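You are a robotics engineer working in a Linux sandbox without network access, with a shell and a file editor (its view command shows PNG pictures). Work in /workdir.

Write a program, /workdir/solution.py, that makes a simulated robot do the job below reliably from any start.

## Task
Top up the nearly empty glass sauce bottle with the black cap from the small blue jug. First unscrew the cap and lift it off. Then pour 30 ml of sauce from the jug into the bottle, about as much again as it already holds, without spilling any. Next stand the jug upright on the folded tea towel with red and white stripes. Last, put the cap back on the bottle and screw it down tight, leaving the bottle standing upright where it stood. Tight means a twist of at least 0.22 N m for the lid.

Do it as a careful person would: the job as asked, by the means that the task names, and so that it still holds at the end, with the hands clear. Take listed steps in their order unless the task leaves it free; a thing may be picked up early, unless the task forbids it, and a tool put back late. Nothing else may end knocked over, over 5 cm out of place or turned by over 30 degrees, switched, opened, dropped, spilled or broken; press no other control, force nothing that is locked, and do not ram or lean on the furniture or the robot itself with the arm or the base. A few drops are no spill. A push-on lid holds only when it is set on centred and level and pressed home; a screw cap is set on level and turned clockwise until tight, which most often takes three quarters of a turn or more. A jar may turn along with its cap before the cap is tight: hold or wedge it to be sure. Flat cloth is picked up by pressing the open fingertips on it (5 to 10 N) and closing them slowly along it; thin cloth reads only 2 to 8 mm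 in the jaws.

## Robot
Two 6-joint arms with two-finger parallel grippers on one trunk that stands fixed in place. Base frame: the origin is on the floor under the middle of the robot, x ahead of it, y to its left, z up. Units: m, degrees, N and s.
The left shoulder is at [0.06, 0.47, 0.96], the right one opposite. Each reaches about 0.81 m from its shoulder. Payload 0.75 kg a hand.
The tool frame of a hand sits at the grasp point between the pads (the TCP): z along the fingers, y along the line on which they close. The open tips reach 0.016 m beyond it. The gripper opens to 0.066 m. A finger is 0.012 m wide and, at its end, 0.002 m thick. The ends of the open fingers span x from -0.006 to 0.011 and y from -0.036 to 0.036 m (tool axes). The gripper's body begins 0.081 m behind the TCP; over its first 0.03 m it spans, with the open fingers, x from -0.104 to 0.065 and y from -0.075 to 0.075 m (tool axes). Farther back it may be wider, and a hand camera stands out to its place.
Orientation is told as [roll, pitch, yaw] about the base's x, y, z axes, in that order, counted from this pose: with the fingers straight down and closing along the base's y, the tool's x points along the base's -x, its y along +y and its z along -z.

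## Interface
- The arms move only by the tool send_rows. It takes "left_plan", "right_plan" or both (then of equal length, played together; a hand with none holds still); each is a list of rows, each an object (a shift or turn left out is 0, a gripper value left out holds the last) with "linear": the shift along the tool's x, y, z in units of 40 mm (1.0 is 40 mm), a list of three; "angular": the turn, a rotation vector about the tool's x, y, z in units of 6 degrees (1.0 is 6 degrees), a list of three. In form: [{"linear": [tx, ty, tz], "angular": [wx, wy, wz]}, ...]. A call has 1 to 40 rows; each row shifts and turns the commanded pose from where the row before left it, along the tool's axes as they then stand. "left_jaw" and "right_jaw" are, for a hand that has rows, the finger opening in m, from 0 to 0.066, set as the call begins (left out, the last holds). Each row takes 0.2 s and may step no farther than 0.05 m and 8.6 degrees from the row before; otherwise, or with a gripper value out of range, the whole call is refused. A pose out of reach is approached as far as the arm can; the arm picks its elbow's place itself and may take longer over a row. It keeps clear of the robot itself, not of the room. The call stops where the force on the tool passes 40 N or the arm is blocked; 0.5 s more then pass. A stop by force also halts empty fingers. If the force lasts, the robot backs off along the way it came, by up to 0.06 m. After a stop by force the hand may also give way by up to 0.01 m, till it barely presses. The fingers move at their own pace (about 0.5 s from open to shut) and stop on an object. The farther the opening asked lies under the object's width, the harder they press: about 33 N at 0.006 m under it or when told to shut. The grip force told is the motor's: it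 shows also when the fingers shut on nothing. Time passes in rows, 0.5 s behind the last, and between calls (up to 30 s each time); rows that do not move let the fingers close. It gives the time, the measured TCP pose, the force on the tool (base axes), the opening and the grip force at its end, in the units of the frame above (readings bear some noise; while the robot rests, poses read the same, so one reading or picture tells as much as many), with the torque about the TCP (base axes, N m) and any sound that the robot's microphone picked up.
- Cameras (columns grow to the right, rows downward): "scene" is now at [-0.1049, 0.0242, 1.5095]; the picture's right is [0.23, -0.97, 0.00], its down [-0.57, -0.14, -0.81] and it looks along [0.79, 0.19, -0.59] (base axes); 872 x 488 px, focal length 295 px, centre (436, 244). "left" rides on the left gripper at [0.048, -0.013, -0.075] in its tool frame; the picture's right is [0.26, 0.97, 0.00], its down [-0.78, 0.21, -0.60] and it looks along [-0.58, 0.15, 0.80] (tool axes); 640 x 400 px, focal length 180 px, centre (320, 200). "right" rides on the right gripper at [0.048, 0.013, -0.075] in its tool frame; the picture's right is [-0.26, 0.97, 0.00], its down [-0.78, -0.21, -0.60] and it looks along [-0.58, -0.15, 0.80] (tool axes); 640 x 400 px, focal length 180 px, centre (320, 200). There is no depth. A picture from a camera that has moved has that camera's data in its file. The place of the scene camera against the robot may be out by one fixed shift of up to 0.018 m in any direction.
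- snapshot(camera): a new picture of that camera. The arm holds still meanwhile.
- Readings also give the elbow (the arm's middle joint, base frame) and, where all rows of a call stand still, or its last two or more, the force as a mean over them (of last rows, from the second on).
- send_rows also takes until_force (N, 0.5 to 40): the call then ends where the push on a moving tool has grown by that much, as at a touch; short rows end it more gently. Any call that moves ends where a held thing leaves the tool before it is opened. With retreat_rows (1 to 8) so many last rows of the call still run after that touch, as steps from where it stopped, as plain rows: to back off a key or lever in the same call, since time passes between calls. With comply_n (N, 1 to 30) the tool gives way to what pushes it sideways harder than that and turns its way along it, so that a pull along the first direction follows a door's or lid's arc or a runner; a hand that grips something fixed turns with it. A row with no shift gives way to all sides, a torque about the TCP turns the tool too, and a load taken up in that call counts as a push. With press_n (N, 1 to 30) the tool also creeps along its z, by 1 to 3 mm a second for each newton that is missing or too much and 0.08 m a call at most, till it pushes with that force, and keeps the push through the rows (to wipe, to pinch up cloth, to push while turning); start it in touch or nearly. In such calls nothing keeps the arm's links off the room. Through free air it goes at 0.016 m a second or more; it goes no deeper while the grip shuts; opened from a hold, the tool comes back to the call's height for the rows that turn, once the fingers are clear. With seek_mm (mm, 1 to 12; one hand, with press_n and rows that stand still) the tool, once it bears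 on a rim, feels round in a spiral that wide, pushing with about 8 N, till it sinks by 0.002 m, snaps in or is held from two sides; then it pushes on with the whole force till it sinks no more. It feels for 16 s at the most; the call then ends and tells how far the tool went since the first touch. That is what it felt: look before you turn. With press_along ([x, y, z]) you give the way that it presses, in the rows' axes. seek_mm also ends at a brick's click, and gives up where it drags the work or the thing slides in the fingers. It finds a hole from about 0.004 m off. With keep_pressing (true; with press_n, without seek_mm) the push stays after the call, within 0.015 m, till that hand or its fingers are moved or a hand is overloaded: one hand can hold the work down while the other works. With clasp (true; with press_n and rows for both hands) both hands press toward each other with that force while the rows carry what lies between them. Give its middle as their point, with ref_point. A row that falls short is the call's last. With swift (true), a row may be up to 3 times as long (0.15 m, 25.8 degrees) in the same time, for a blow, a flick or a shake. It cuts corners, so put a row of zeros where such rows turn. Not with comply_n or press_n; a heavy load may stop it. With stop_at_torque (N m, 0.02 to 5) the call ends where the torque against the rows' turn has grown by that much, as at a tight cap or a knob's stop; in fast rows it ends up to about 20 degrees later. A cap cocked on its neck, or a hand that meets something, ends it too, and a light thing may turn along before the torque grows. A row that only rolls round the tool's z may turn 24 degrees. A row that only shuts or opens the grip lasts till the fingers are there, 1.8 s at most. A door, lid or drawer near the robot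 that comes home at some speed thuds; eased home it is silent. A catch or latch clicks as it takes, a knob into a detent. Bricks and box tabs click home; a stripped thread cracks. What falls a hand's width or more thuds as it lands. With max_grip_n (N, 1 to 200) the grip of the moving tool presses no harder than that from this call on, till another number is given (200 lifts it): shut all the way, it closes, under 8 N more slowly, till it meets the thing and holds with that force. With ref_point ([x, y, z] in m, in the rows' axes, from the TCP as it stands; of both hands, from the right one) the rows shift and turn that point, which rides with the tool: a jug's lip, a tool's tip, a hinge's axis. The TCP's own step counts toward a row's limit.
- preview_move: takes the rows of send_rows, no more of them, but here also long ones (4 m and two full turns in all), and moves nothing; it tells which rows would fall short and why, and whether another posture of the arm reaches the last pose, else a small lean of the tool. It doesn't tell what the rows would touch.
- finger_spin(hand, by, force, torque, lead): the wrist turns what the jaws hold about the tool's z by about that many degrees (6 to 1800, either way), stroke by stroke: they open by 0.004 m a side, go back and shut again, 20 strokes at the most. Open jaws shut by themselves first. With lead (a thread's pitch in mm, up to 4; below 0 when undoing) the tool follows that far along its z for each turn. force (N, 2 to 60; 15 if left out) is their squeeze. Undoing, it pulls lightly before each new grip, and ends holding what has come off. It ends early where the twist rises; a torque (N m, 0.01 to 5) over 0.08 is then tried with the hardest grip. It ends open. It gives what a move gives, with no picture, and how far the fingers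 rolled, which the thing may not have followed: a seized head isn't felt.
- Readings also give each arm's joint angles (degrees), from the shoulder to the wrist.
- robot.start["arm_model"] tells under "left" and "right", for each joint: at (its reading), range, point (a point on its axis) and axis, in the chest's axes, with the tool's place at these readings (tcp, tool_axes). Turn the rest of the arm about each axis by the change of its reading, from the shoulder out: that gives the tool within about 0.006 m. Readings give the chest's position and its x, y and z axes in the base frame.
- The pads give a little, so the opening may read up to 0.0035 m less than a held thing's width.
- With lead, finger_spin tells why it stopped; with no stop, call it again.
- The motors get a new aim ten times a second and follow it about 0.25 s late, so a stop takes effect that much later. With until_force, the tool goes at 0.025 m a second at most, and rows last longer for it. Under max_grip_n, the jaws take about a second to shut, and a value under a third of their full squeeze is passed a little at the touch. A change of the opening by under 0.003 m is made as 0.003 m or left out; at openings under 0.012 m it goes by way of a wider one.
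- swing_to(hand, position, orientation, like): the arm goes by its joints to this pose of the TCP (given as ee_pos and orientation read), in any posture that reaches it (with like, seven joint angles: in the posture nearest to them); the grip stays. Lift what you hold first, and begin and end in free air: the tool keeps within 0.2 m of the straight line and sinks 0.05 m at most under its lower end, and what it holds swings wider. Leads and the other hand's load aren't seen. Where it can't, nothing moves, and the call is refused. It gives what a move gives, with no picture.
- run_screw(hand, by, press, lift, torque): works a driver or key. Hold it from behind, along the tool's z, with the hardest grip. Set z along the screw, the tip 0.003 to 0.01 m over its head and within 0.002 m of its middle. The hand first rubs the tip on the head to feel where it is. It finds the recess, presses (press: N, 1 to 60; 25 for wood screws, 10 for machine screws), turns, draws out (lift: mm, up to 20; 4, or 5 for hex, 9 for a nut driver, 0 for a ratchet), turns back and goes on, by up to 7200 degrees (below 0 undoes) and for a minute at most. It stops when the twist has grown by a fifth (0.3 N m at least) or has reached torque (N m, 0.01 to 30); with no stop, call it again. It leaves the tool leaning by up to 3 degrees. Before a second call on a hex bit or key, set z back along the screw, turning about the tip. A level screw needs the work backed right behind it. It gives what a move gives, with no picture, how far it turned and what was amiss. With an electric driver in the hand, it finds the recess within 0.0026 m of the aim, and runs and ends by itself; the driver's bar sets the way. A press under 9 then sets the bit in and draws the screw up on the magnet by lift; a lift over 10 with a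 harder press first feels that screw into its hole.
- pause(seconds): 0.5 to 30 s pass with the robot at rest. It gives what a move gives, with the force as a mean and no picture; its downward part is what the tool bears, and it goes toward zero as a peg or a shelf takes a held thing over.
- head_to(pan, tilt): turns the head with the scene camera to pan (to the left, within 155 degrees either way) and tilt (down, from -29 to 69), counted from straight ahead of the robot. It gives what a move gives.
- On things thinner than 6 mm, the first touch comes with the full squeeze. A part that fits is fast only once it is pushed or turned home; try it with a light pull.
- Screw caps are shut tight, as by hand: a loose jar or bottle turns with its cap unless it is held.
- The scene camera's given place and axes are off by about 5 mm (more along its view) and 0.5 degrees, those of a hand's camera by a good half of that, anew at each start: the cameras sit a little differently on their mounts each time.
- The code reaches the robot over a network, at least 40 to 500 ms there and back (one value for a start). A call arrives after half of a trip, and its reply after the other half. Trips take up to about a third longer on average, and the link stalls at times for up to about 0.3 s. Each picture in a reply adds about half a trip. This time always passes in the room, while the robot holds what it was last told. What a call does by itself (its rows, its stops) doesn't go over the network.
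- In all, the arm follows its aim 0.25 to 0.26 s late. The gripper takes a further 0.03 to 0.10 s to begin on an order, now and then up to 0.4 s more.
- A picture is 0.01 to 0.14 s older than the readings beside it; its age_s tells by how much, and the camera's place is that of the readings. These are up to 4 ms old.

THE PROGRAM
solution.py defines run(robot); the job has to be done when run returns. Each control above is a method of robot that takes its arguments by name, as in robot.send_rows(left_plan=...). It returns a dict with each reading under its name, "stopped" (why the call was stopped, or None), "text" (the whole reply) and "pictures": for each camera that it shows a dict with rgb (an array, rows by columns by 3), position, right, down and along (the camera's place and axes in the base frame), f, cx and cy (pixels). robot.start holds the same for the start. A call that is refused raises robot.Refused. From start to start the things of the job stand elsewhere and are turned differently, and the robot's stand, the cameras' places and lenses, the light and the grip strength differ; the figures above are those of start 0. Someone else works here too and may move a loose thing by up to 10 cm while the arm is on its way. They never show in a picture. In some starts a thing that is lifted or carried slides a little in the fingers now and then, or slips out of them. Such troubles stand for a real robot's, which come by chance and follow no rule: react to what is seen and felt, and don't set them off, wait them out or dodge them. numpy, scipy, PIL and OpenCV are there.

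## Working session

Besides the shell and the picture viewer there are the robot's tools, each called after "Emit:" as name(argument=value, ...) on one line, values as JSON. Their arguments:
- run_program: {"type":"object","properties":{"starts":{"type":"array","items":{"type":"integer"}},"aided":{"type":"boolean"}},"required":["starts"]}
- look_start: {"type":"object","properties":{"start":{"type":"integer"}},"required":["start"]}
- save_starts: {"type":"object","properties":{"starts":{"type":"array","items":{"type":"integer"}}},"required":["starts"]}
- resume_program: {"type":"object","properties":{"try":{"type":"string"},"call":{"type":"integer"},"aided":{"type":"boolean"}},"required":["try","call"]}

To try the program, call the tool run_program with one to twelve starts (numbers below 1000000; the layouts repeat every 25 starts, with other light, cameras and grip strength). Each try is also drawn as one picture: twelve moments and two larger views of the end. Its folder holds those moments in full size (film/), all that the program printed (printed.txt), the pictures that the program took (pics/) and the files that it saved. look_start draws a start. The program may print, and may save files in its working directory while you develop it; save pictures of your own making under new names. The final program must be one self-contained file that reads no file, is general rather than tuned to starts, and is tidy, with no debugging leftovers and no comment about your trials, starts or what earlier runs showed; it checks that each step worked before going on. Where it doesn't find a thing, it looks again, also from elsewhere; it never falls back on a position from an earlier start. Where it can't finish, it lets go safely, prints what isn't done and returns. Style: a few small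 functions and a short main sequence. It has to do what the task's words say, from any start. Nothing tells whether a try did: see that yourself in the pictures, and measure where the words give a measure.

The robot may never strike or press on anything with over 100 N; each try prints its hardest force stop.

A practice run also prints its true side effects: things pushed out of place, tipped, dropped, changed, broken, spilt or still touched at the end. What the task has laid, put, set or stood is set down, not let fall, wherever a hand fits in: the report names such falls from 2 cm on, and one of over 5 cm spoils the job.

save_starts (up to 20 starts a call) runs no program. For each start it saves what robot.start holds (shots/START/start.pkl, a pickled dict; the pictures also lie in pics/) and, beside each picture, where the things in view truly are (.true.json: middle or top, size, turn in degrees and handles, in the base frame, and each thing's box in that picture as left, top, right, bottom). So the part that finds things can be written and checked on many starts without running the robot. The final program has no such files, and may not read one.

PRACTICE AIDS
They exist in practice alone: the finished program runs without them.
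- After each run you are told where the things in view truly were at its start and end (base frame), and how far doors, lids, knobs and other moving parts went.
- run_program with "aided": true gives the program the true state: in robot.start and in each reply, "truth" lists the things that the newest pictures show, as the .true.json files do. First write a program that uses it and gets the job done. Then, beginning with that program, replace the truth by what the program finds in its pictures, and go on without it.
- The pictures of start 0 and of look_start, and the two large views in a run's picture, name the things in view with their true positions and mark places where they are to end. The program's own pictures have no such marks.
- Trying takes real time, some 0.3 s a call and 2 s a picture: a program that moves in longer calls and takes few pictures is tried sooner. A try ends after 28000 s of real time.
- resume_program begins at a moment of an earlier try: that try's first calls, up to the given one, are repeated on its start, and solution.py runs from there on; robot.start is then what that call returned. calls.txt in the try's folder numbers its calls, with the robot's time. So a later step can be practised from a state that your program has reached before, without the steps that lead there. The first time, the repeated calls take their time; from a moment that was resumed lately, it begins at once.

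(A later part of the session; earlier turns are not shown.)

View /tmp/a.png

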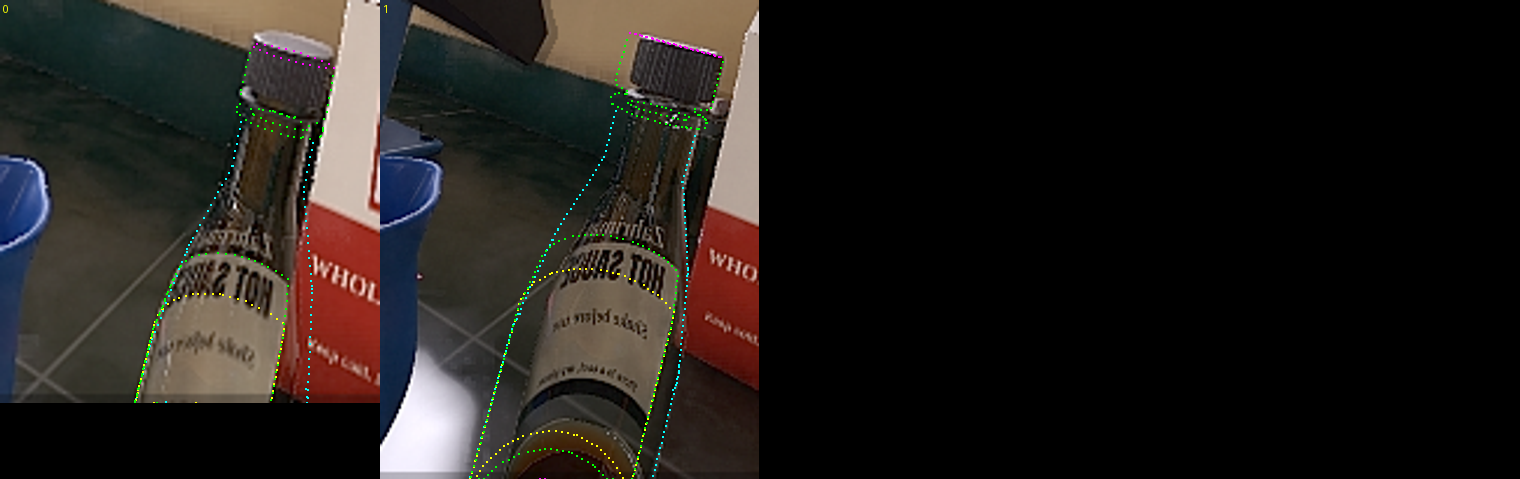

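```bash
cd /workdir; ls; ls src dev; wc -l src/*; cat src/a_geom.py src/b_vis.py
```

```text
__pycache__
dev
mk.sh
pics
runs
shots
solution.py
src
start0
dev:
S.py
arm0.py
bund.py
cache.py
cfg.py
dbg.py
e1.py
e2.py
e3.py
e4.py
e5.py
e6.py
e7.py
f1.py
f2.py
f3.py
f4.py
f5.py
f6.py
f7.py
feas.py
fing.py
fing2.py
fitfr.py
fitjug.py
layouts.py
lib0.py
log.py
loop.py
mont.py
obs.py
plot.py
rect.py
refit.py
sh.py
t1.py
t2.py
t3.py
tmap.py
tplan.py
tplan2.py
tscene.py
vis0.py
vz.py
zoom.py

src:
a_geom.py
b_vis.py
c_fit.py
d_scene.py
e_hand.py
f_plan.py
g_job.py
  116 src/a_geom.py
  121 src/b_vis.py
  158 src/c_fit.py
   93 src/d_scene.py
  109 src/e_hand.py
  185 src/f_plan.py
  189 src/g_job.py
  971 total
"""Top up the sauce bottle from the blue jug.

The arms' readings are centimetres off, so every grasp is steered by fitting a model of the
thing to pictures from the hand that takes it. Poses are 4 x 4 matrices, in metres and degrees.
"""
from functools import cached_property
from itertools import product

import cv2
import numpy as np
from numpy.linalg import inv, norm
from scipy.ndimage import distance_transform_edt


class Trouble(Exception):
    """A step could not be done."""


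# ---------------------------------------------------------------- geometry

def turn(x=0.0, y=0.0, z=0.0):
    """The pose that turns by a rotation vector."""
    pose = np.eye(4)
    pose[:3, :3] = cv2.Rodrigues(np.radians([x, y, z], dtype=float))[0]
    return pose


def shift(x=0.0, y=0.0, z=0.0):
    pose = np.eye(4)
    pose[:3, 3] = x, y, z
    return pose


def put(pose, place):
    """The same orientation at another place."""
    return shift(*(place - pose[:3, 3])) @ pose


def apply(pose, points):
    return np.asarray(points) @ pose[:3, :3].T + pose[:3, 3]


def spin(pose):
    """The rotation vector of a pose."""
    return np.degrees(cv2.Rodrigues(pose[:3, :3].copy())[0][:, 0])


def nudge(pose, step, pivot):
    """Shift by step[:3] and turn by step[3:] about the pivot."""
    return shift(*(pivot + step[:3])) @ turn(*step[3:]) @ shift(*-pivot) @ pose


def bearing(vector):
    return np.degrees(np.arctan2(vector[1], vector[0]))


def wrap(angle):
    return (angle + 180) % 360 - 180


def lean(pose):
    return np.degrees(np.arccos(np.clip(pose[2, 2], -1, 1)))


def pointing(heading, dip, roll=0.0):
    """Fingers toward a heading, dipped below the level; without roll the camera is underneath."""
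    return turn(z=heading) @ turn(y=dip + 90) @ turn(z=roll)


def glide(start, end, step=0.03, angle=6.0):
    """Poses from one to the other, starting and stopping softly."""
    way, twist = (end - start)[:3, 3], spin(end @ inv(start))
    count = int(np.ceil(1.5 * max(norm(way) / step, norm(twist) / angle, 0.5)))
    shares = (1 - np.cos(np.linspace(0, np.pi, count + 1)[1:])) / 2
    return [nudge(start, np.r_[way, twist] * share, start[:3, 3]) for share in shares]


# ---------------------------------------------------------------- arm kinematics

UPPER_ARM, FOREARM, WRIST, CRANK = 0.3059, 0.3, 0.1997, 11.25
LOWEST = np.array([-170, -100, 46, -168, 10, -168])
HIGHEST = np.array([170, 66, 170, 168, 122, 168])


def shoulder(side):
    return np.array([0.06, 0.47 * side, 0.96])


def forward(side, joints):
    """The tool's pose; side is 1 for the left arm and -1 for the right."""
    a, b, c, d, e, f = joints
    return (shift(*shoulder(side)) @ turn(z=-side * a) @ turn(y=b + CRANK) @ shift(z=UPPER_ARM)
            @ turn(y=c - CRANK) @ shift(z=FOREARM) @ turn(z=-side * d) @ turn(y=e)
            @ turn(z=-side * f) @ shift(z=WRIST))


def inverse(side, pose):
    """The joint angles for a pose, with the wrist bent the way it is at rest."""
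    reach = apply(pose, [0, 0, -WRIST]) - shoulder(side)
    span = min(norm(reach), UPPER_ARM + FOREARM - 1e-4)
    angle = lambda a, b, c: np.degrees(np.arccos(np.clip((a * a + b * b - c * c) / (2 * a * b), -1, 1)))
    bend = 180 - angle(UPPER_ARM, FOREARM, span)
    lift = np.degrees(np.arccos(reach[2] / norm(reach))) - angle(UPPER_ARM, span, FOREARM)
    rest = turn(y=-lift - bend) @ turn(z=-bearing(reach)) @ pose
    return np.array([-side * bearing(reach), lift - CRANK, bend + CRANK,
                     -side * bearing(rest[:2, 2]), lean(rest), -side * bearing(rest[2, :2] * [-1, 1])])


def trace(side, poses):
    return np.array([inverse(side, pose) for pose in poses])


def leeway(path):
    """The fewest degrees by which a run of joint angles stays within the joints' ranges."""
    path = np.unwrap(path, axis=0, period=360)
    return min((path - LOWEST).min(), (HIGHEST - path).min())
# ---------------------------------------------------------------- shapes, in millimetres

AROUND = np.arange(-180, 180, 7.5)


def circle(z, radius, angles=AROUND):
    angles = np.radians(angles)
    return np.stack([radius * np.cos(angles), radius * np.sin(angles), z + 0 * angles], 1) / 1000


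def loft(sections):
    """Convex pieces that join each section to the next."""
    return [np.vstack(pair) for pair in zip(sections, sections[1:])]


def box(x, y, z):
    return np.array(list(product(x, y, z))) / 1000


def handle_line(shares):
    """Points and directions along the jug's handle, from its upper root to its lower."""
    t = np.asarray(shares)[:, None]
    a, b, c, d = np.array([[-26, 0, 81.4], [-74.8, 0, 105.6], [-93.2, 0, 43.6], [-34, 0, 25]]) / 1000
    along = (1 - t) ** 2 * (b - a) + 2 * t * (1 - t) * (c - b) + t * t * (d - c)
    return ((1 - t) ** 3 * a + 3 * t * (1 - t) ** 2 * b + 3 * t * t * (1 - t) * c + t ** 3 * d,
            along / norm(along, axis=1)[:, None])


def jug_shape():
    """The jug stands on the origin with its spout toward x."""
    spout = np.exp(-(AROUND / 18.4) ** 2)
    body = [circle(z + bulge * spout / 10, radius + bulge * spout) for z, radius, bulge in (
        (0, 26.4, 0), (16, 32.5, 0), (36.6, 37.3, 0), (59.4, 33.4, 0), (77.3, 28.8, 0),
        (91.5, 29.8, 6.7), (100, 30.4, 8.2))]
    oval = circle(0, 1, AROUND[::4])
    handle = [point + 3.8 * oval[:, :1] * np.cross(along, [0, 1, 0]) + 6.8 * oval * [0, 1, 0]
              for point, along in zip(*handle_line(np.linspace(0, 1, 15)))]
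    return loft(body), loft(handle)


def finger_shape(opening):
    """Convex pieces of both fingers in the tool frame."""
    pieces = loft([box((-2, 8), (-0.6, 1.5), [16]), box((-6, 11), (1, 8), [0]),
                   box((-17.5, 17.5), (4.5, 22), [-32])])
    pieces.append(box((-26, 27), (5, 28), (-33, -72)))
    return [(piece + [0, opening / 2, 0]) * [1, side, 1] for piece in pieces for side in (1, -1)]


JUG_BODY, JUG_HANDLE = jug_shape()
FINGER_EDGES = np.array([
    [8, 32.4, 15.5, -1, 32.6, 13], [-1.5, 32.7, 11.1, -24.2, 38.9, -51.5],
    [8.2, 34.1, 16.7, 18, 54.1, -30.6], [2.6, 34.5, -2.4, -15.7, 39.5, -53.5],
    [2.3, 34.3, -0.8, 9.7, 38, -38.4], [-15, 39.5, -56.3, 6.6, 39.8, -56.3],
    [-18.1, 40.3, -56.9, -17.6, 40.1, -63.4], [19.2, 41, -55.4, 19.2, 40.9, -65.5],
    [10.2, 34, 7, 17.6, 38.4, -32.5], [24.3, 46.3, -43.1, 25.5, 56, -43.8]]) / 1000


# ---------------------------------------------------------------- pictures

def ramp(value, low, high):
    return np.clip((value - low) / (high - low), 0, 1)


def sample(image, pixels):
    pixels = (pixels - 0.5).astype(np.float32)
    return cv2.remap(image, pixels[..., 0], pixels[..., 1], cv2.INTER_LINEAR)


class View:
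    """A picture and the camera that took it."""

    def __init__(self, picture):
        self.rgb = np.asarray(picture['rgb'], np.float32)
        self.focal, self.centre = picture['f'], np.array([picture['cx'], picture['cy']])
        self.pose = np.eye(4)
        self.pose[:3] = np.array([picture[key] for key in ('right', 'down', 'along', 'position')]).T
        self.clear = np.pad(np.ones(np.subtract(self.rgb.shape[:2], 6), np.float32), 3)

    def project(self, points):
        seen = (points - self.pose[:3, 3]) @ self.pose[:3, :3]
        return self.centre + self.focal * seen[..., :2] / np.maximum(seen[..., 2:], 0.005)

    def ray(self, pixel):
        way = self.pose[:3, :3] @ np.r_[(pixel - self.centre) / self.focal, 1]
        return way / norm(way)

    def silhouette(self, pieces, pose, zoom=1):
        mask = np.zeros(np.multiply(self.rgb.shape[:2], zoom), np.uint8)
        for piece in pieces:
            corners = (self.project(apply(pose, piece)) * zoom - 0.5) * 16
            cv2.fillConvexPoly(mask, cv2.convexHull(corners.round().astype(np.int32)), 1, shift=4)
        return mask

    def hide(self, pieces, pose):
        """Leave out what lies behind these pieces."""
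        self.clear *= 1 - cv2.dilate(self.silhouette(pieces, pose), np.ones((5, 5)))

    @cached_property
    def tone(self):
        return np.sqrt(self.rgb + 4)

    @cached_property
    def colours(self):
        red, green, blue = cv2.split(cv2.GaussianBlur(self.rgb, (0, 0), 0.7))
        warmth = (red - blue) / (red + blue + 12)
        plain = ramp(np.abs(warmth - 0.1), 0.32, 0.2) * ramp(np.abs(red - green) / (red + green + 20), 0.18, 0.1)
        return {'blue': ramp((blue - (red + green) / 2) / (blue + 20), 0.1, 0.25),
                'amber': ramp(warmth, 0.25, 0.5),
                'black': plain * ramp(green, 130, 60),
                'pale': plain * ramp(green, 45, 100)}

    @cached_property
    def slopes(self):
        """For eight directions, how clearly an edge lies across each."""
        smooth = cv2.GaussianBlur(self.tone, (0, 0), 1.0)
        dx, dy = cv2.Sobel(smooth, -1, 1, 0) / 8, cv2.Sobel(smooth, -1, 0, 1) / 8
        xx, xy, yy = (cv2.GaussianBlur(part.sum(2), (0, 0), 1.2) for part in (dx * dx, dx * dy, dy * dy))
        return [((xx - yy) * np.cos(a) + 2 * xy * np.sin(a)) / (xx + yy + 0.08) * self.clear
                for a in np.arange(8, dtype=np.float32) * np.float32(np.pi / 4)]
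```

```bash
cd /workdir; cat src/c_fit.py src/d_scene.py src/e_hand.py
```

```text
# ---------------------------------------------------------------- fitting shapes to pictures

def bottle_shape(capped=True, level=24, up=(0, 0, 1)):
    """Parts as (convex pieces, colour, weight, highest edge); the label faces x."""
    band = lambda angles, *rims: loft(np.stack([circle(z, radius, angles) for z, radius in rims], 1))
    ring = band(np.arange(-180, 181, 20), (150.5, 14.5), (150.5, 12), (152.1, 14.5), (152.1, 12))
    arc, surface = np.linspace(-76.5, 76.5, 9), circle(level, 22)
    surface[:, 2] -= surface[:, :2] @ up[:2] / up[2]
    glass = [circle(z, radius) for z, radius in ((0.9, 24), (84, 24), (109.7, 19.8), (133.8, 11.9), (150, 12.2))]
    return [(ring + CAP * capped, 'black', 1, 0.17), (loft([circle(4.1, 22), surface]), 'amber', 1, 1),
            (loft(glass), None, 0.5, 0.148), (band(arc, (37.5, 24.1), (90.6, 24.1)), 'pale', 0.7, 1),
            (band(arc, (31.8, 24.1), (88, 24.1), (103.4, 21.4)), None, 0.5, 1)] + [([circle(171, 14.3)], None, 1, 1)] * capped


CAP = loft([circle(155.8, 14.6), circle(171, 14.5)])
JUG = [(JUG_BODY + JUG_HANDLE, 'blue', 1, 1), ([JUG_BODY[-1][len(AROUND):]], None, 0.4, 1), (JUG_HANDLE[2:-2], None, 0.3, 1)]
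BOTTLE, OPEN_BOTTLE = bottle_shape(), bottle_shape(False)


def outline(view, part, pose, gap):
    """Points of a part that lie on its outline in the picture, with the outward directions."""
    pieces, _, _, highest = part
    points, normals = [], []
    for piece in pieces:
        pixels = view.project(apply(pose, piece))
        hull = cv2.convexHull(pixels.astype(np.float32), returnPoints=False)[:, 0]
        sides = pixels[np.roll(hull, -1)] - pixels[hull]
        lengths = norm(sides, axis=1) + 1e-9
        ends = np.cumsum(lengths)
        at = np.arange(gap / 2, min(ends[-1], 2000), gap)
        k = np.searchsorted(ends, at)
        back = ((ends[k] - at) / lengths[k])[:, None]
        points.append(piece[hull[k]] * back + piece[np.roll(hull, -1)[k]] * (1 - back))
        normals.append(sides[k, ::-1] * [1, -1] / lengths[k, None])
    points, normals = np.vstack(points), np.vstack(normals)
    beyond = view.project(apply(pose, points)) + 0.8 * normals
    keep = (sample(view.silhouette(pieces, pose, 2), 2 * beyond[None])[0] == 0) & (points[:, 2] < highest)
    return points[keep], normals[keep]


def sweep(view, shape, guesses, reach):
    """Slide each guess over the picture; give them at their best places, the best first."""
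    names, half = list(view.colours), reach // 2
    layers = view.slopes + [view.colours[name] * view.clear for name in names]
    layers = np.array([cv2.resize(layer, None, fx=0.5, fy=0.5, interpolation=cv2.INTER_AREA) for layer in layers])
    layers = np.pad(layers, [(0, 0), (half, half), (half, half)])
    windows = np.lib.stride_tricks.sliding_window_view(layers, (2 * half + 1,) * 2, (1, 2))
    found = []
    for pose in guesses:
        score = np.zeros(windows.shape[-2:])
        for part in shape:
            points, normals = outline(view, part, pose, 3)
            pixels = view.project(apply(pose, points))
            terms = [(np.round(np.arctan2(*normals.T[::-1]) * 8 / np.pi).astype(int) % 8, 0, 1.0)]
            if part[1]:
                terms += [(8 + names.index(part[1]), -2, 0.6), (8 + names.index(part[1]), 2.5, -0.3)]
            for layer, out, weight in terms:
                x, y = np.clip((pixels + out * normals) // 2, 0, np.subtract(windows.shape[2:0:-1], 1)).astype(int).T
                score += weight * part[2] * windows[layer, y, x].sum(0) / (len(points) + 5)
        slide = 2 * (np.array(np.unravel_index(score.argmax(), score.shape))[::-1] - half)
        middle, eye = apply(pose, [0, 0, 0.07]), view.pose[:3, 3]
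        place = eye + view.ray(view.project(middle) + slide) * norm(middle - eye)
        found.append((score.max(), shift(*(place - middle)) @ pose))
    return [pose for _, pose in sorted(found, key=lambda entry: -entry[0])]


def nearest_edges(view, pixels, normals, reach, colour=None):
    """How far along each normal an edge lies, and how clear it is."""
    steps = np.arange(-reach - 2, reach + 2.1, 0.5)
    line = pixels[:, None] + steps[:, None] * normals[:, None]
    tone = sum(sample(view.tone, line + side * normals[:, None, ::-1] * [1, -1]) for side in (-1, 0, 1)) / 3
    slope = norm(tone[:, 5:-3] + tone[:, 6:-2] - tone[:, 3:-5] - tone[:, 2:-6], axis=2)
    peak = (slope >= np.roll(slope, 1, 1)) & (slope >= np.roll(slope, -1, 1))
    clarity = slope / (slope + 2) * peak * sample(view.clear, line[:, 4:-4])
    if colour:
        inside = sample(view.colours[colour], line)
        clarity *= 0.1 + 0.4 * inside[:, :-8] + 0.5 * np.clip(inside[:, :-8] - inside[:, 8:], 0, 1)
    best = 1 + (clarity * np.exp(-0.5 * (steps[4:-4] / reach) ** 2))[:, 1:-1].argmax(1)
    rows = np.arange(len(best))
    before, top, after = (slope[rows, best + k] for k in (-1, 0, 1))
    fine = np.clip((before - after) / np.minimum(2 * (before - 2 * top + after), -1e-6), -0.5, 0.5)
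    return steps[4 + best] + fine / 2, clarity[rows, best]


def settle(rates, gaps, weights, drift, spread, reach):
    """The step of a pose that best closes the gaps to the edges."""
    step, hold = np.zeros(6), 10 / np.square(spread)
    for _ in range(6):
        trust = weights / (1 + (4 * (gaps - rates @ step) / reach) ** 2) / reach ** 2 * 2
        step = np.linalg.solve(rates.T @ (trust[:, None] * rates) + np.diag(hold),
                               rates.T @ (trust * gaps) - hold * drift)
    return step


def edge_rates(view, points, normals, pivot):
    """How fast points cross their edges for each way of nudging them."""
    pixels = view.project(points)
    ways = [1e-4 * axis for axis in np.eye(3)] + [np.cross(axis, points - pivot) * np.radians(1e-4) for axis in np.eye(3)]
    return np.stack([((view.project(points + way) - pixels) * normals).sum(1) * 1e4 for way in ways], 1)


def fit(views, shape, pose, prior, spread, reaches=(6, 5, 4, 3, 2, 2)):
    """Pull a shape onto the pictures' edges; also gives how much of each part's outline was met, on average."""
    for reach in reaches:
        pivot, seen = apply(pose, [0, 0, 0.07]), []
        for view, part in product(views, shape):
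            points, normals = outline(view, part, pose, 1.5)
            points = apply(pose, points)
            shown = sample(view.clear, view.project(points)[None]).sum() if len(points) else 0
            if shown > 4:
                gaps, clarity = nearest_edges(view, view.project(points), normals, reach, part[1])
                seen.append((edge_rates(view, points, normals, pivot), gaps, clarity, part[2], shown))
        if not seen:
            return pose, 0.0
        rates, gaps, clarities, weights, shown = zip(*seen)
        drift = np.r_[pivot - apply(prior, [0, 0, 0.07]), spin(pose @ inv(prior))]
        step = settle(np.vstack(rates), np.hstack(gaps), np.hstack([*map(np.multiply, clarities, weights)]), drift, spread, reach)
        pose = nudge(pose, step, pivot)
    met = [clarity @ np.exp(-(gap - rate @ step) ** 2) / (count + 10) for rate, gap, clarity, _, count in seen]
    fit.met=np.round(met,2)
    return pose, np.exp(np.average(np.log(np.add(met, 0.03)), weights=weights))


def locate(view, shape, prior, loose=0.01, tilt=3.0, twist=5.0):
    """Find a shape that lies within about so many metres and degrees of the prior."""
    middle, rng = apply(prior, [0, 0, 0.07]), np.random.default_rng(0)
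    sight = middle - view.pose[:3, 3]
    count = int(np.clip(12 + 1500 * loose + 6 * tilt + twist, 0, 260))
    guesses = [nudge(prior @ turn(z=twist * a), np.r_[sight / norm(sight) * loose * b, tilt * c, tilt * d, 0], middle)
               for a, b, c, d in rng.uniform(-1, 1, (count, 4))]
    guesses = sweep(view, shape, [prior] + guesses, int(np.clip(1.3 * loose * view.focal / norm(sight), 6, 90)))
    spread = [loose] * 3 + [tilt, tilt, max(tilt, twist)]
    return max((fit([view], shape, guess, prior, spread) for guess in guesses[:4]), key=lambda found: found[1])


def find_eye(view, tool, opening):
    """Where a hand's camera truly sits, from where its own fingers appear."""
    counts = np.maximum(5, norm(FINGER_EDGES[:, 3:] - FINGER_EDGES[:, :3], axis=1) / 0.0025).astype(int)
    ends = np.repeat(FINGER_EDGES + np.tile([0, (opening - 0.066) / 2, 0], 2), counts, 0)
    shares = np.hstack([(np.arange(count) + 0.5) / count for count in counts])[:, None]
    points, ahead = (np.vstack([line, line * [1, -1, 1]]) for line in (
        ends[:, :3] + (shares + extra) * (ends[:, 3:] - ends[:, :3]) for extra in (0, 0.01)))
    along = view.project(apply(tool, ahead)) - view.project(apply(tool, points))
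    normals = along[:, ::-1] * [1, -1] / norm(along, axis=1)[:, None]
    offsets = np.array(list(product(np.arange(-0.01, 0.0101, 0.001), repeat=3)))
    pixels = view.project(apply(tool, points) + offsets[:, None])
    layers = np.round(np.arctan2(*normals.T[::-1]) * 8 / np.pi).astype(int) % 8
    score = sum(sample(view.slopes[k], pixels[:, layers == k]).sum(1) for k in set(layers))
    moved, eye = shift(*offsets[score.argmax()]), view.pose[:3, 3]
    for reach in (5, 3, 2, 2):
        seen = apply(moved @ tool, points)
        gaps, clarity = nearest_edges(view, view.project(seen), normals, reach)
        drift = np.r_[apply(moved, eye) - eye, spin(moved)]
        step = settle(edge_rates(view, seen, normals, eye), gaps, clarity, drift, [0.02] * 3 + [1.0] * 3, reach)
        moved = nudge(moved, step, eye)
    return inv(moved) @ view.pose


# ---------------------------------------------------------------- the counter

COUNTER, CELL = 0.915, 0.005
GRID = np.stack(np.mgrid[0.2:0.9:CELL, -0.6:0.7:CELL, COUNTER:1], -1)[:, :, 0]


def search(view, shape, near=None, step=0.09):
    """Where a shape stands on the counter, anywhere or near a place, and how well it fits there."""
    def best(poses):
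        return max((fit([view], shape, pose, pose, [0.06, 0.06, 3e-4, 0.15, 0.15, 90], (4, 3, 3, 2, 2)) for pose in poses),
                   key=lambda found: found[1])

    places = product(np.arange(0.3, 0.8, step), np.arange(-0.4, 0.5, step)) if near is None else [near[:2]]
    guesses = [shift(*place, COUNTER) @ turn(z=yaw) for place, yaw in product(places, range(0, 360, 45))]
    picks = []
    for pose in sweep(view, shape, guesses, int(step * view.focal)):
        sight = apply(pose, [0, 0, 0.07]) - view.pose[:3, 3]
        pose = shift(*sight * (COUNTER - pose[2, 3]) / sight[2]) @ pose
        if sum(norm((pose - other)[:3, 3]) < 0.04 for other in picks) < 2:
            picks.append(pose)
    pose = best(picks[:24])[0]
    return best(pose @ turn(z=yaw) for yaw in range(0, 360, 15))


def disc(radius):
    return cv2.getStructuringElement(cv2.MORPH_ELLIPSE, (2 * int(radius) + 1,) * 2)


def patches(mask):
    """For each pixel of a mask, the area of the patch that it belongs to."""
    _, labels, stats, _ = cv2.connectedComponentsWithStats(mask.astype(np.uint8), connectivity=4)
    return stats[labels, cv2.CC_STAT_AREA] * mask


def largest_patch(mask):
    areas = patches(mask)
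    return areas >= max(areas.max(), 1)


def hull(mask):
    filled = np.zeros(mask.shape, np.uint8)
    if mask.any():
        cv2.fillConvexPoly(filled, cv2.convexHull(np.argwhere(mask.T).astype(np.int32)), 1)
    return filled > 0


def find_towel(view):
    """The cells that the striped towel covers."""
    red, green, blue = cv2.split(sample(view.rgb, view.project(GRID + [0, 0, 0.008])))
    stripes = ((red > 2 * green) & (green - blue < 0.2 * (red - green)) & (red > 50)).astype(np.uint8)
    cloth = cv2.morphologyEx(cv2.morphologyEx(stripes, cv2.MORPH_CLOSE, disc(3)), cv2.MORPH_OPEN, disc(4))
    return cv2.dilate(hull(largest_patch(cloth)).astype(np.uint8), disc(1)) > 0


def bare_pixels(view):
    """Where the picture is smooth and colourless, as the counter is."""
    smooth = cv2.medianBlur(view.rgb, 5)
    rough = cv2.morphologyEx(np.sqrt(smooth + 4), cv2.MORPH_GRADIENT, disc(1)).max(2) > 1.5
    red, green, blue = cv2.split(smooth)
    coloured = (red > 1.25 * green + 8) | (blue > 1.35 * red + 12) | (np.ptp(smooth, axis=2) > 0.33 * smooth.max(2) + 12)
    busy = cv2.morphologyEx((rough | coloured).astype(np.uint8), cv2.MORPH_CLOSE, disc(2))
    return (patches(busy == 0) > (0.11 * view.focal) ** 2).astype(np.uint8)


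class Survey:
    """The room on and over the counter: a thing can only stand as tall as hides no bare counter."""

    def __init__(self, view, jug=None):
        """With the jug's pose, the jug counts as gone."""
        self.towel, bare = find_towel(view), bare_pixels(view)
        if self.towel.any():
            bare |= cv2.dilate(view.silhouette([GRID[self.towel]], shift(z=0.008)), disc(5))
        if jug is not None:
            bare |= cv2.dilate(view.silhouette(JUG_BODY + JUG_HANDLE, jug), disc(5))
        hidden = np.logical_and.accumulate([sample(bare, view.project(GRID + [0, 0, z])) == 0 for z in np.arange(0, 0.25, 0.01)])
        floor = largest_patch(~hidden[0])
        hidden &= np.logical_or.accumulate(np.logical_or.accumulate(distance_transform_edt(hull(floor)) > 5, 0), 1)
        hidden[:2] |= self.towel
        self.air = distance_transform_edt(~hidden, (0.01, CELL, CELL))
        self.ground = distance_transform_edt(floor & ~self.towel, CELL)

    def cells(self, points):
        return tuple(np.clip((points - GRID[0, 0])[..., :2] / CELL + 0.5, 0, np.subtract(GRID.shape[:2], 1)).astype(int).T)

    def room(self, place):
        """How far the counter is bare around a place."""
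        return self.ground[self.cells(place)]

    def gap(self, points):
        """How near the points come to anything that stands on the counter."""
        levels = np.clip((points[:, 2] - COUNTER) / 0.01, 0, None)
        layers = np.minimum(levels.astype(int), len(self.air) - 1)
        return np.hypot(self.air[(layers, *self.cells(points))], 0.01 * (levels - layers)).min()
# ---------------------------------------------------------------- hands

PLAY = np.array([0.16, 0.9, 0.4, 0.08, 0.15, 0.1])
SAG = np.array([0, 0.95, 0.4, 0, 0.2, 0])
OPEN = 0.066


def rows_between(start, end):
    count = int(max(norm((end - start)[:3, 3]) / 0.048, norm(spin(inv(start) @ end)) / 8.4)) + 1
    way, twist = (end - start)[:3, 3] / count, spin(inv(start) @ end) / count
    return [{'linear': (way @ (start @ turn(*twist * k))[:3, :3] / 0.04).tolist(), 'angular': (twist / 6).tolist()}
            for k in range(count)]


class Hand:
    """An arm with sticky joints: its aim leads by their play while it moves, and rests in the middle of it."""

    def __init__(self, robot, name, readings):
        self.robot, self.name, self.readings = robot, name, readings
        self.side = 1 if name == 'left' else -1
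        self.aim, self.bias = self.pose, -SAG
        picture = robot.start['pictures'][name]
        self.eye = inv(self.pose) @ find_eye(View(picture), self.pose, self.opening)
        self.home, self.held = self.pose, None

    @property
    def pose(self):
        roll, pitch, yaw = self.readings[self.name + '_orientation']
        return shift(*self.readings[self.name + '_ee_pos']) @ turn(z=yaw) @ turn(y=pitch) @ turn(x=roll) @ turn(y=180)

    @property
    def joints(self):
        return inverse(self.side, self.pose)

    @property
    def opening(self):
        return self.readings[self.name + '_grip_width']

    def send(self, rows, jaw=None, **options):
        """Play rows; gives why they were stopped, if they were."""
        if jaw is not None:
            options[self.name + '_jaw'] = jaw
        for first in range(0, len(rows), 40):
            self.readings.update(self.robot.send_rows(**{self.name + '_plan': rows[first:first + 40]}, **options))
            if self.readings['stopped']:
                self.aim = self.pose
                return self.readings['stopped']

    def follow(self, path, jaw=None, rest=True):
        """Go along a run of joint angles."""
        aims, way, last = [self.aim], np.zeros(6), self.joints
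        for joints in path:
            moving = np.abs(joints - last) > 0.04
            way, last = np.where(moving, np.sign(joints - last), way), np.where(moving, joints, last)
            aims.append(forward(self.side, joints + self.bias + PLAY * way))
        if rest:
            aims += [aims[-1]] * 3 + [forward(self.side, path[-1] + self.bias)]
        self.aim = aims[-1]
        stopped = self.send([row for pair in zip(aims, aims[1:]) for row in rows_between(*pair)], jaw)
        if stopped:
            raise Trouble(f'the {self.name} hand was stopped: {stopped}')

    def move(self, pose, within=0.004, step=0.03, angle=6.0, jaw=None):
        """Go straight to a pose, and correct what the friction leaves."""
        path = trace(self.side, [self.pose] + glide(self.pose, pose, step, angle))
        if leeway(path) < -8:
            raise Trouble(f'the {self.name} arm cannot go that way')
        self.follow(path[1:], jaw)
        for _ in range(3):
            if norm((pose - self.pose)[:3, 3]) < within:
                break
            self.bias = np.clip(self.bias + path[-1] - self.joints, -SAG - 1.5, -SAG + 1.5)
            self.follow(path[-1:])

    def swing(self, pose, jaw=None):
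        """Go to a pose by turning the joints evenly."""
        start, end = self.joints, inverse(self.side, pose)
        shares = (1 - np.cos(np.linspace(0, np.pi, int(np.abs(end - start).max() / 4) + 4)[1:])) / 2
        self.bias = -SAG
        self.follow(start + shares[:, None] * (end - start), jaw)

    def grip(self, opening):
        self.send([{}] * 4, opening)
        return self.opening

    def look(self):
        view = View(self.robot.snapshot(camera=self.name)['pictures'][self.name])
        view.pose = self.pose @ self.eye
        view.hide(finger_shape(self.opening), self.pose)
        view.clear[362:] = 0
        return view

    def find(self, shape, guess, loose, tilt, twist=20):
        pose, quality = locate(self.look(), shape, guess, loose, tilt, twist)
        if quality < 0.2:
            raise Trouble(f'the {self.name} hand does not see its thing where it should be')
        return pose

    @property
    def load(self):
        """The pose of what the hand holds."""
        return self.pose @ self.held

    def check(self, shape, loose=0.006, tilt=6):
        """See how the thing sits in the fingers now."""
        self.held = inv(self.pose) @ self.find(shape, self.load, loose, tilt, 10)

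    def carry(self, pose, **how):
        self.move(pose @ inv(self.held), **how)
```

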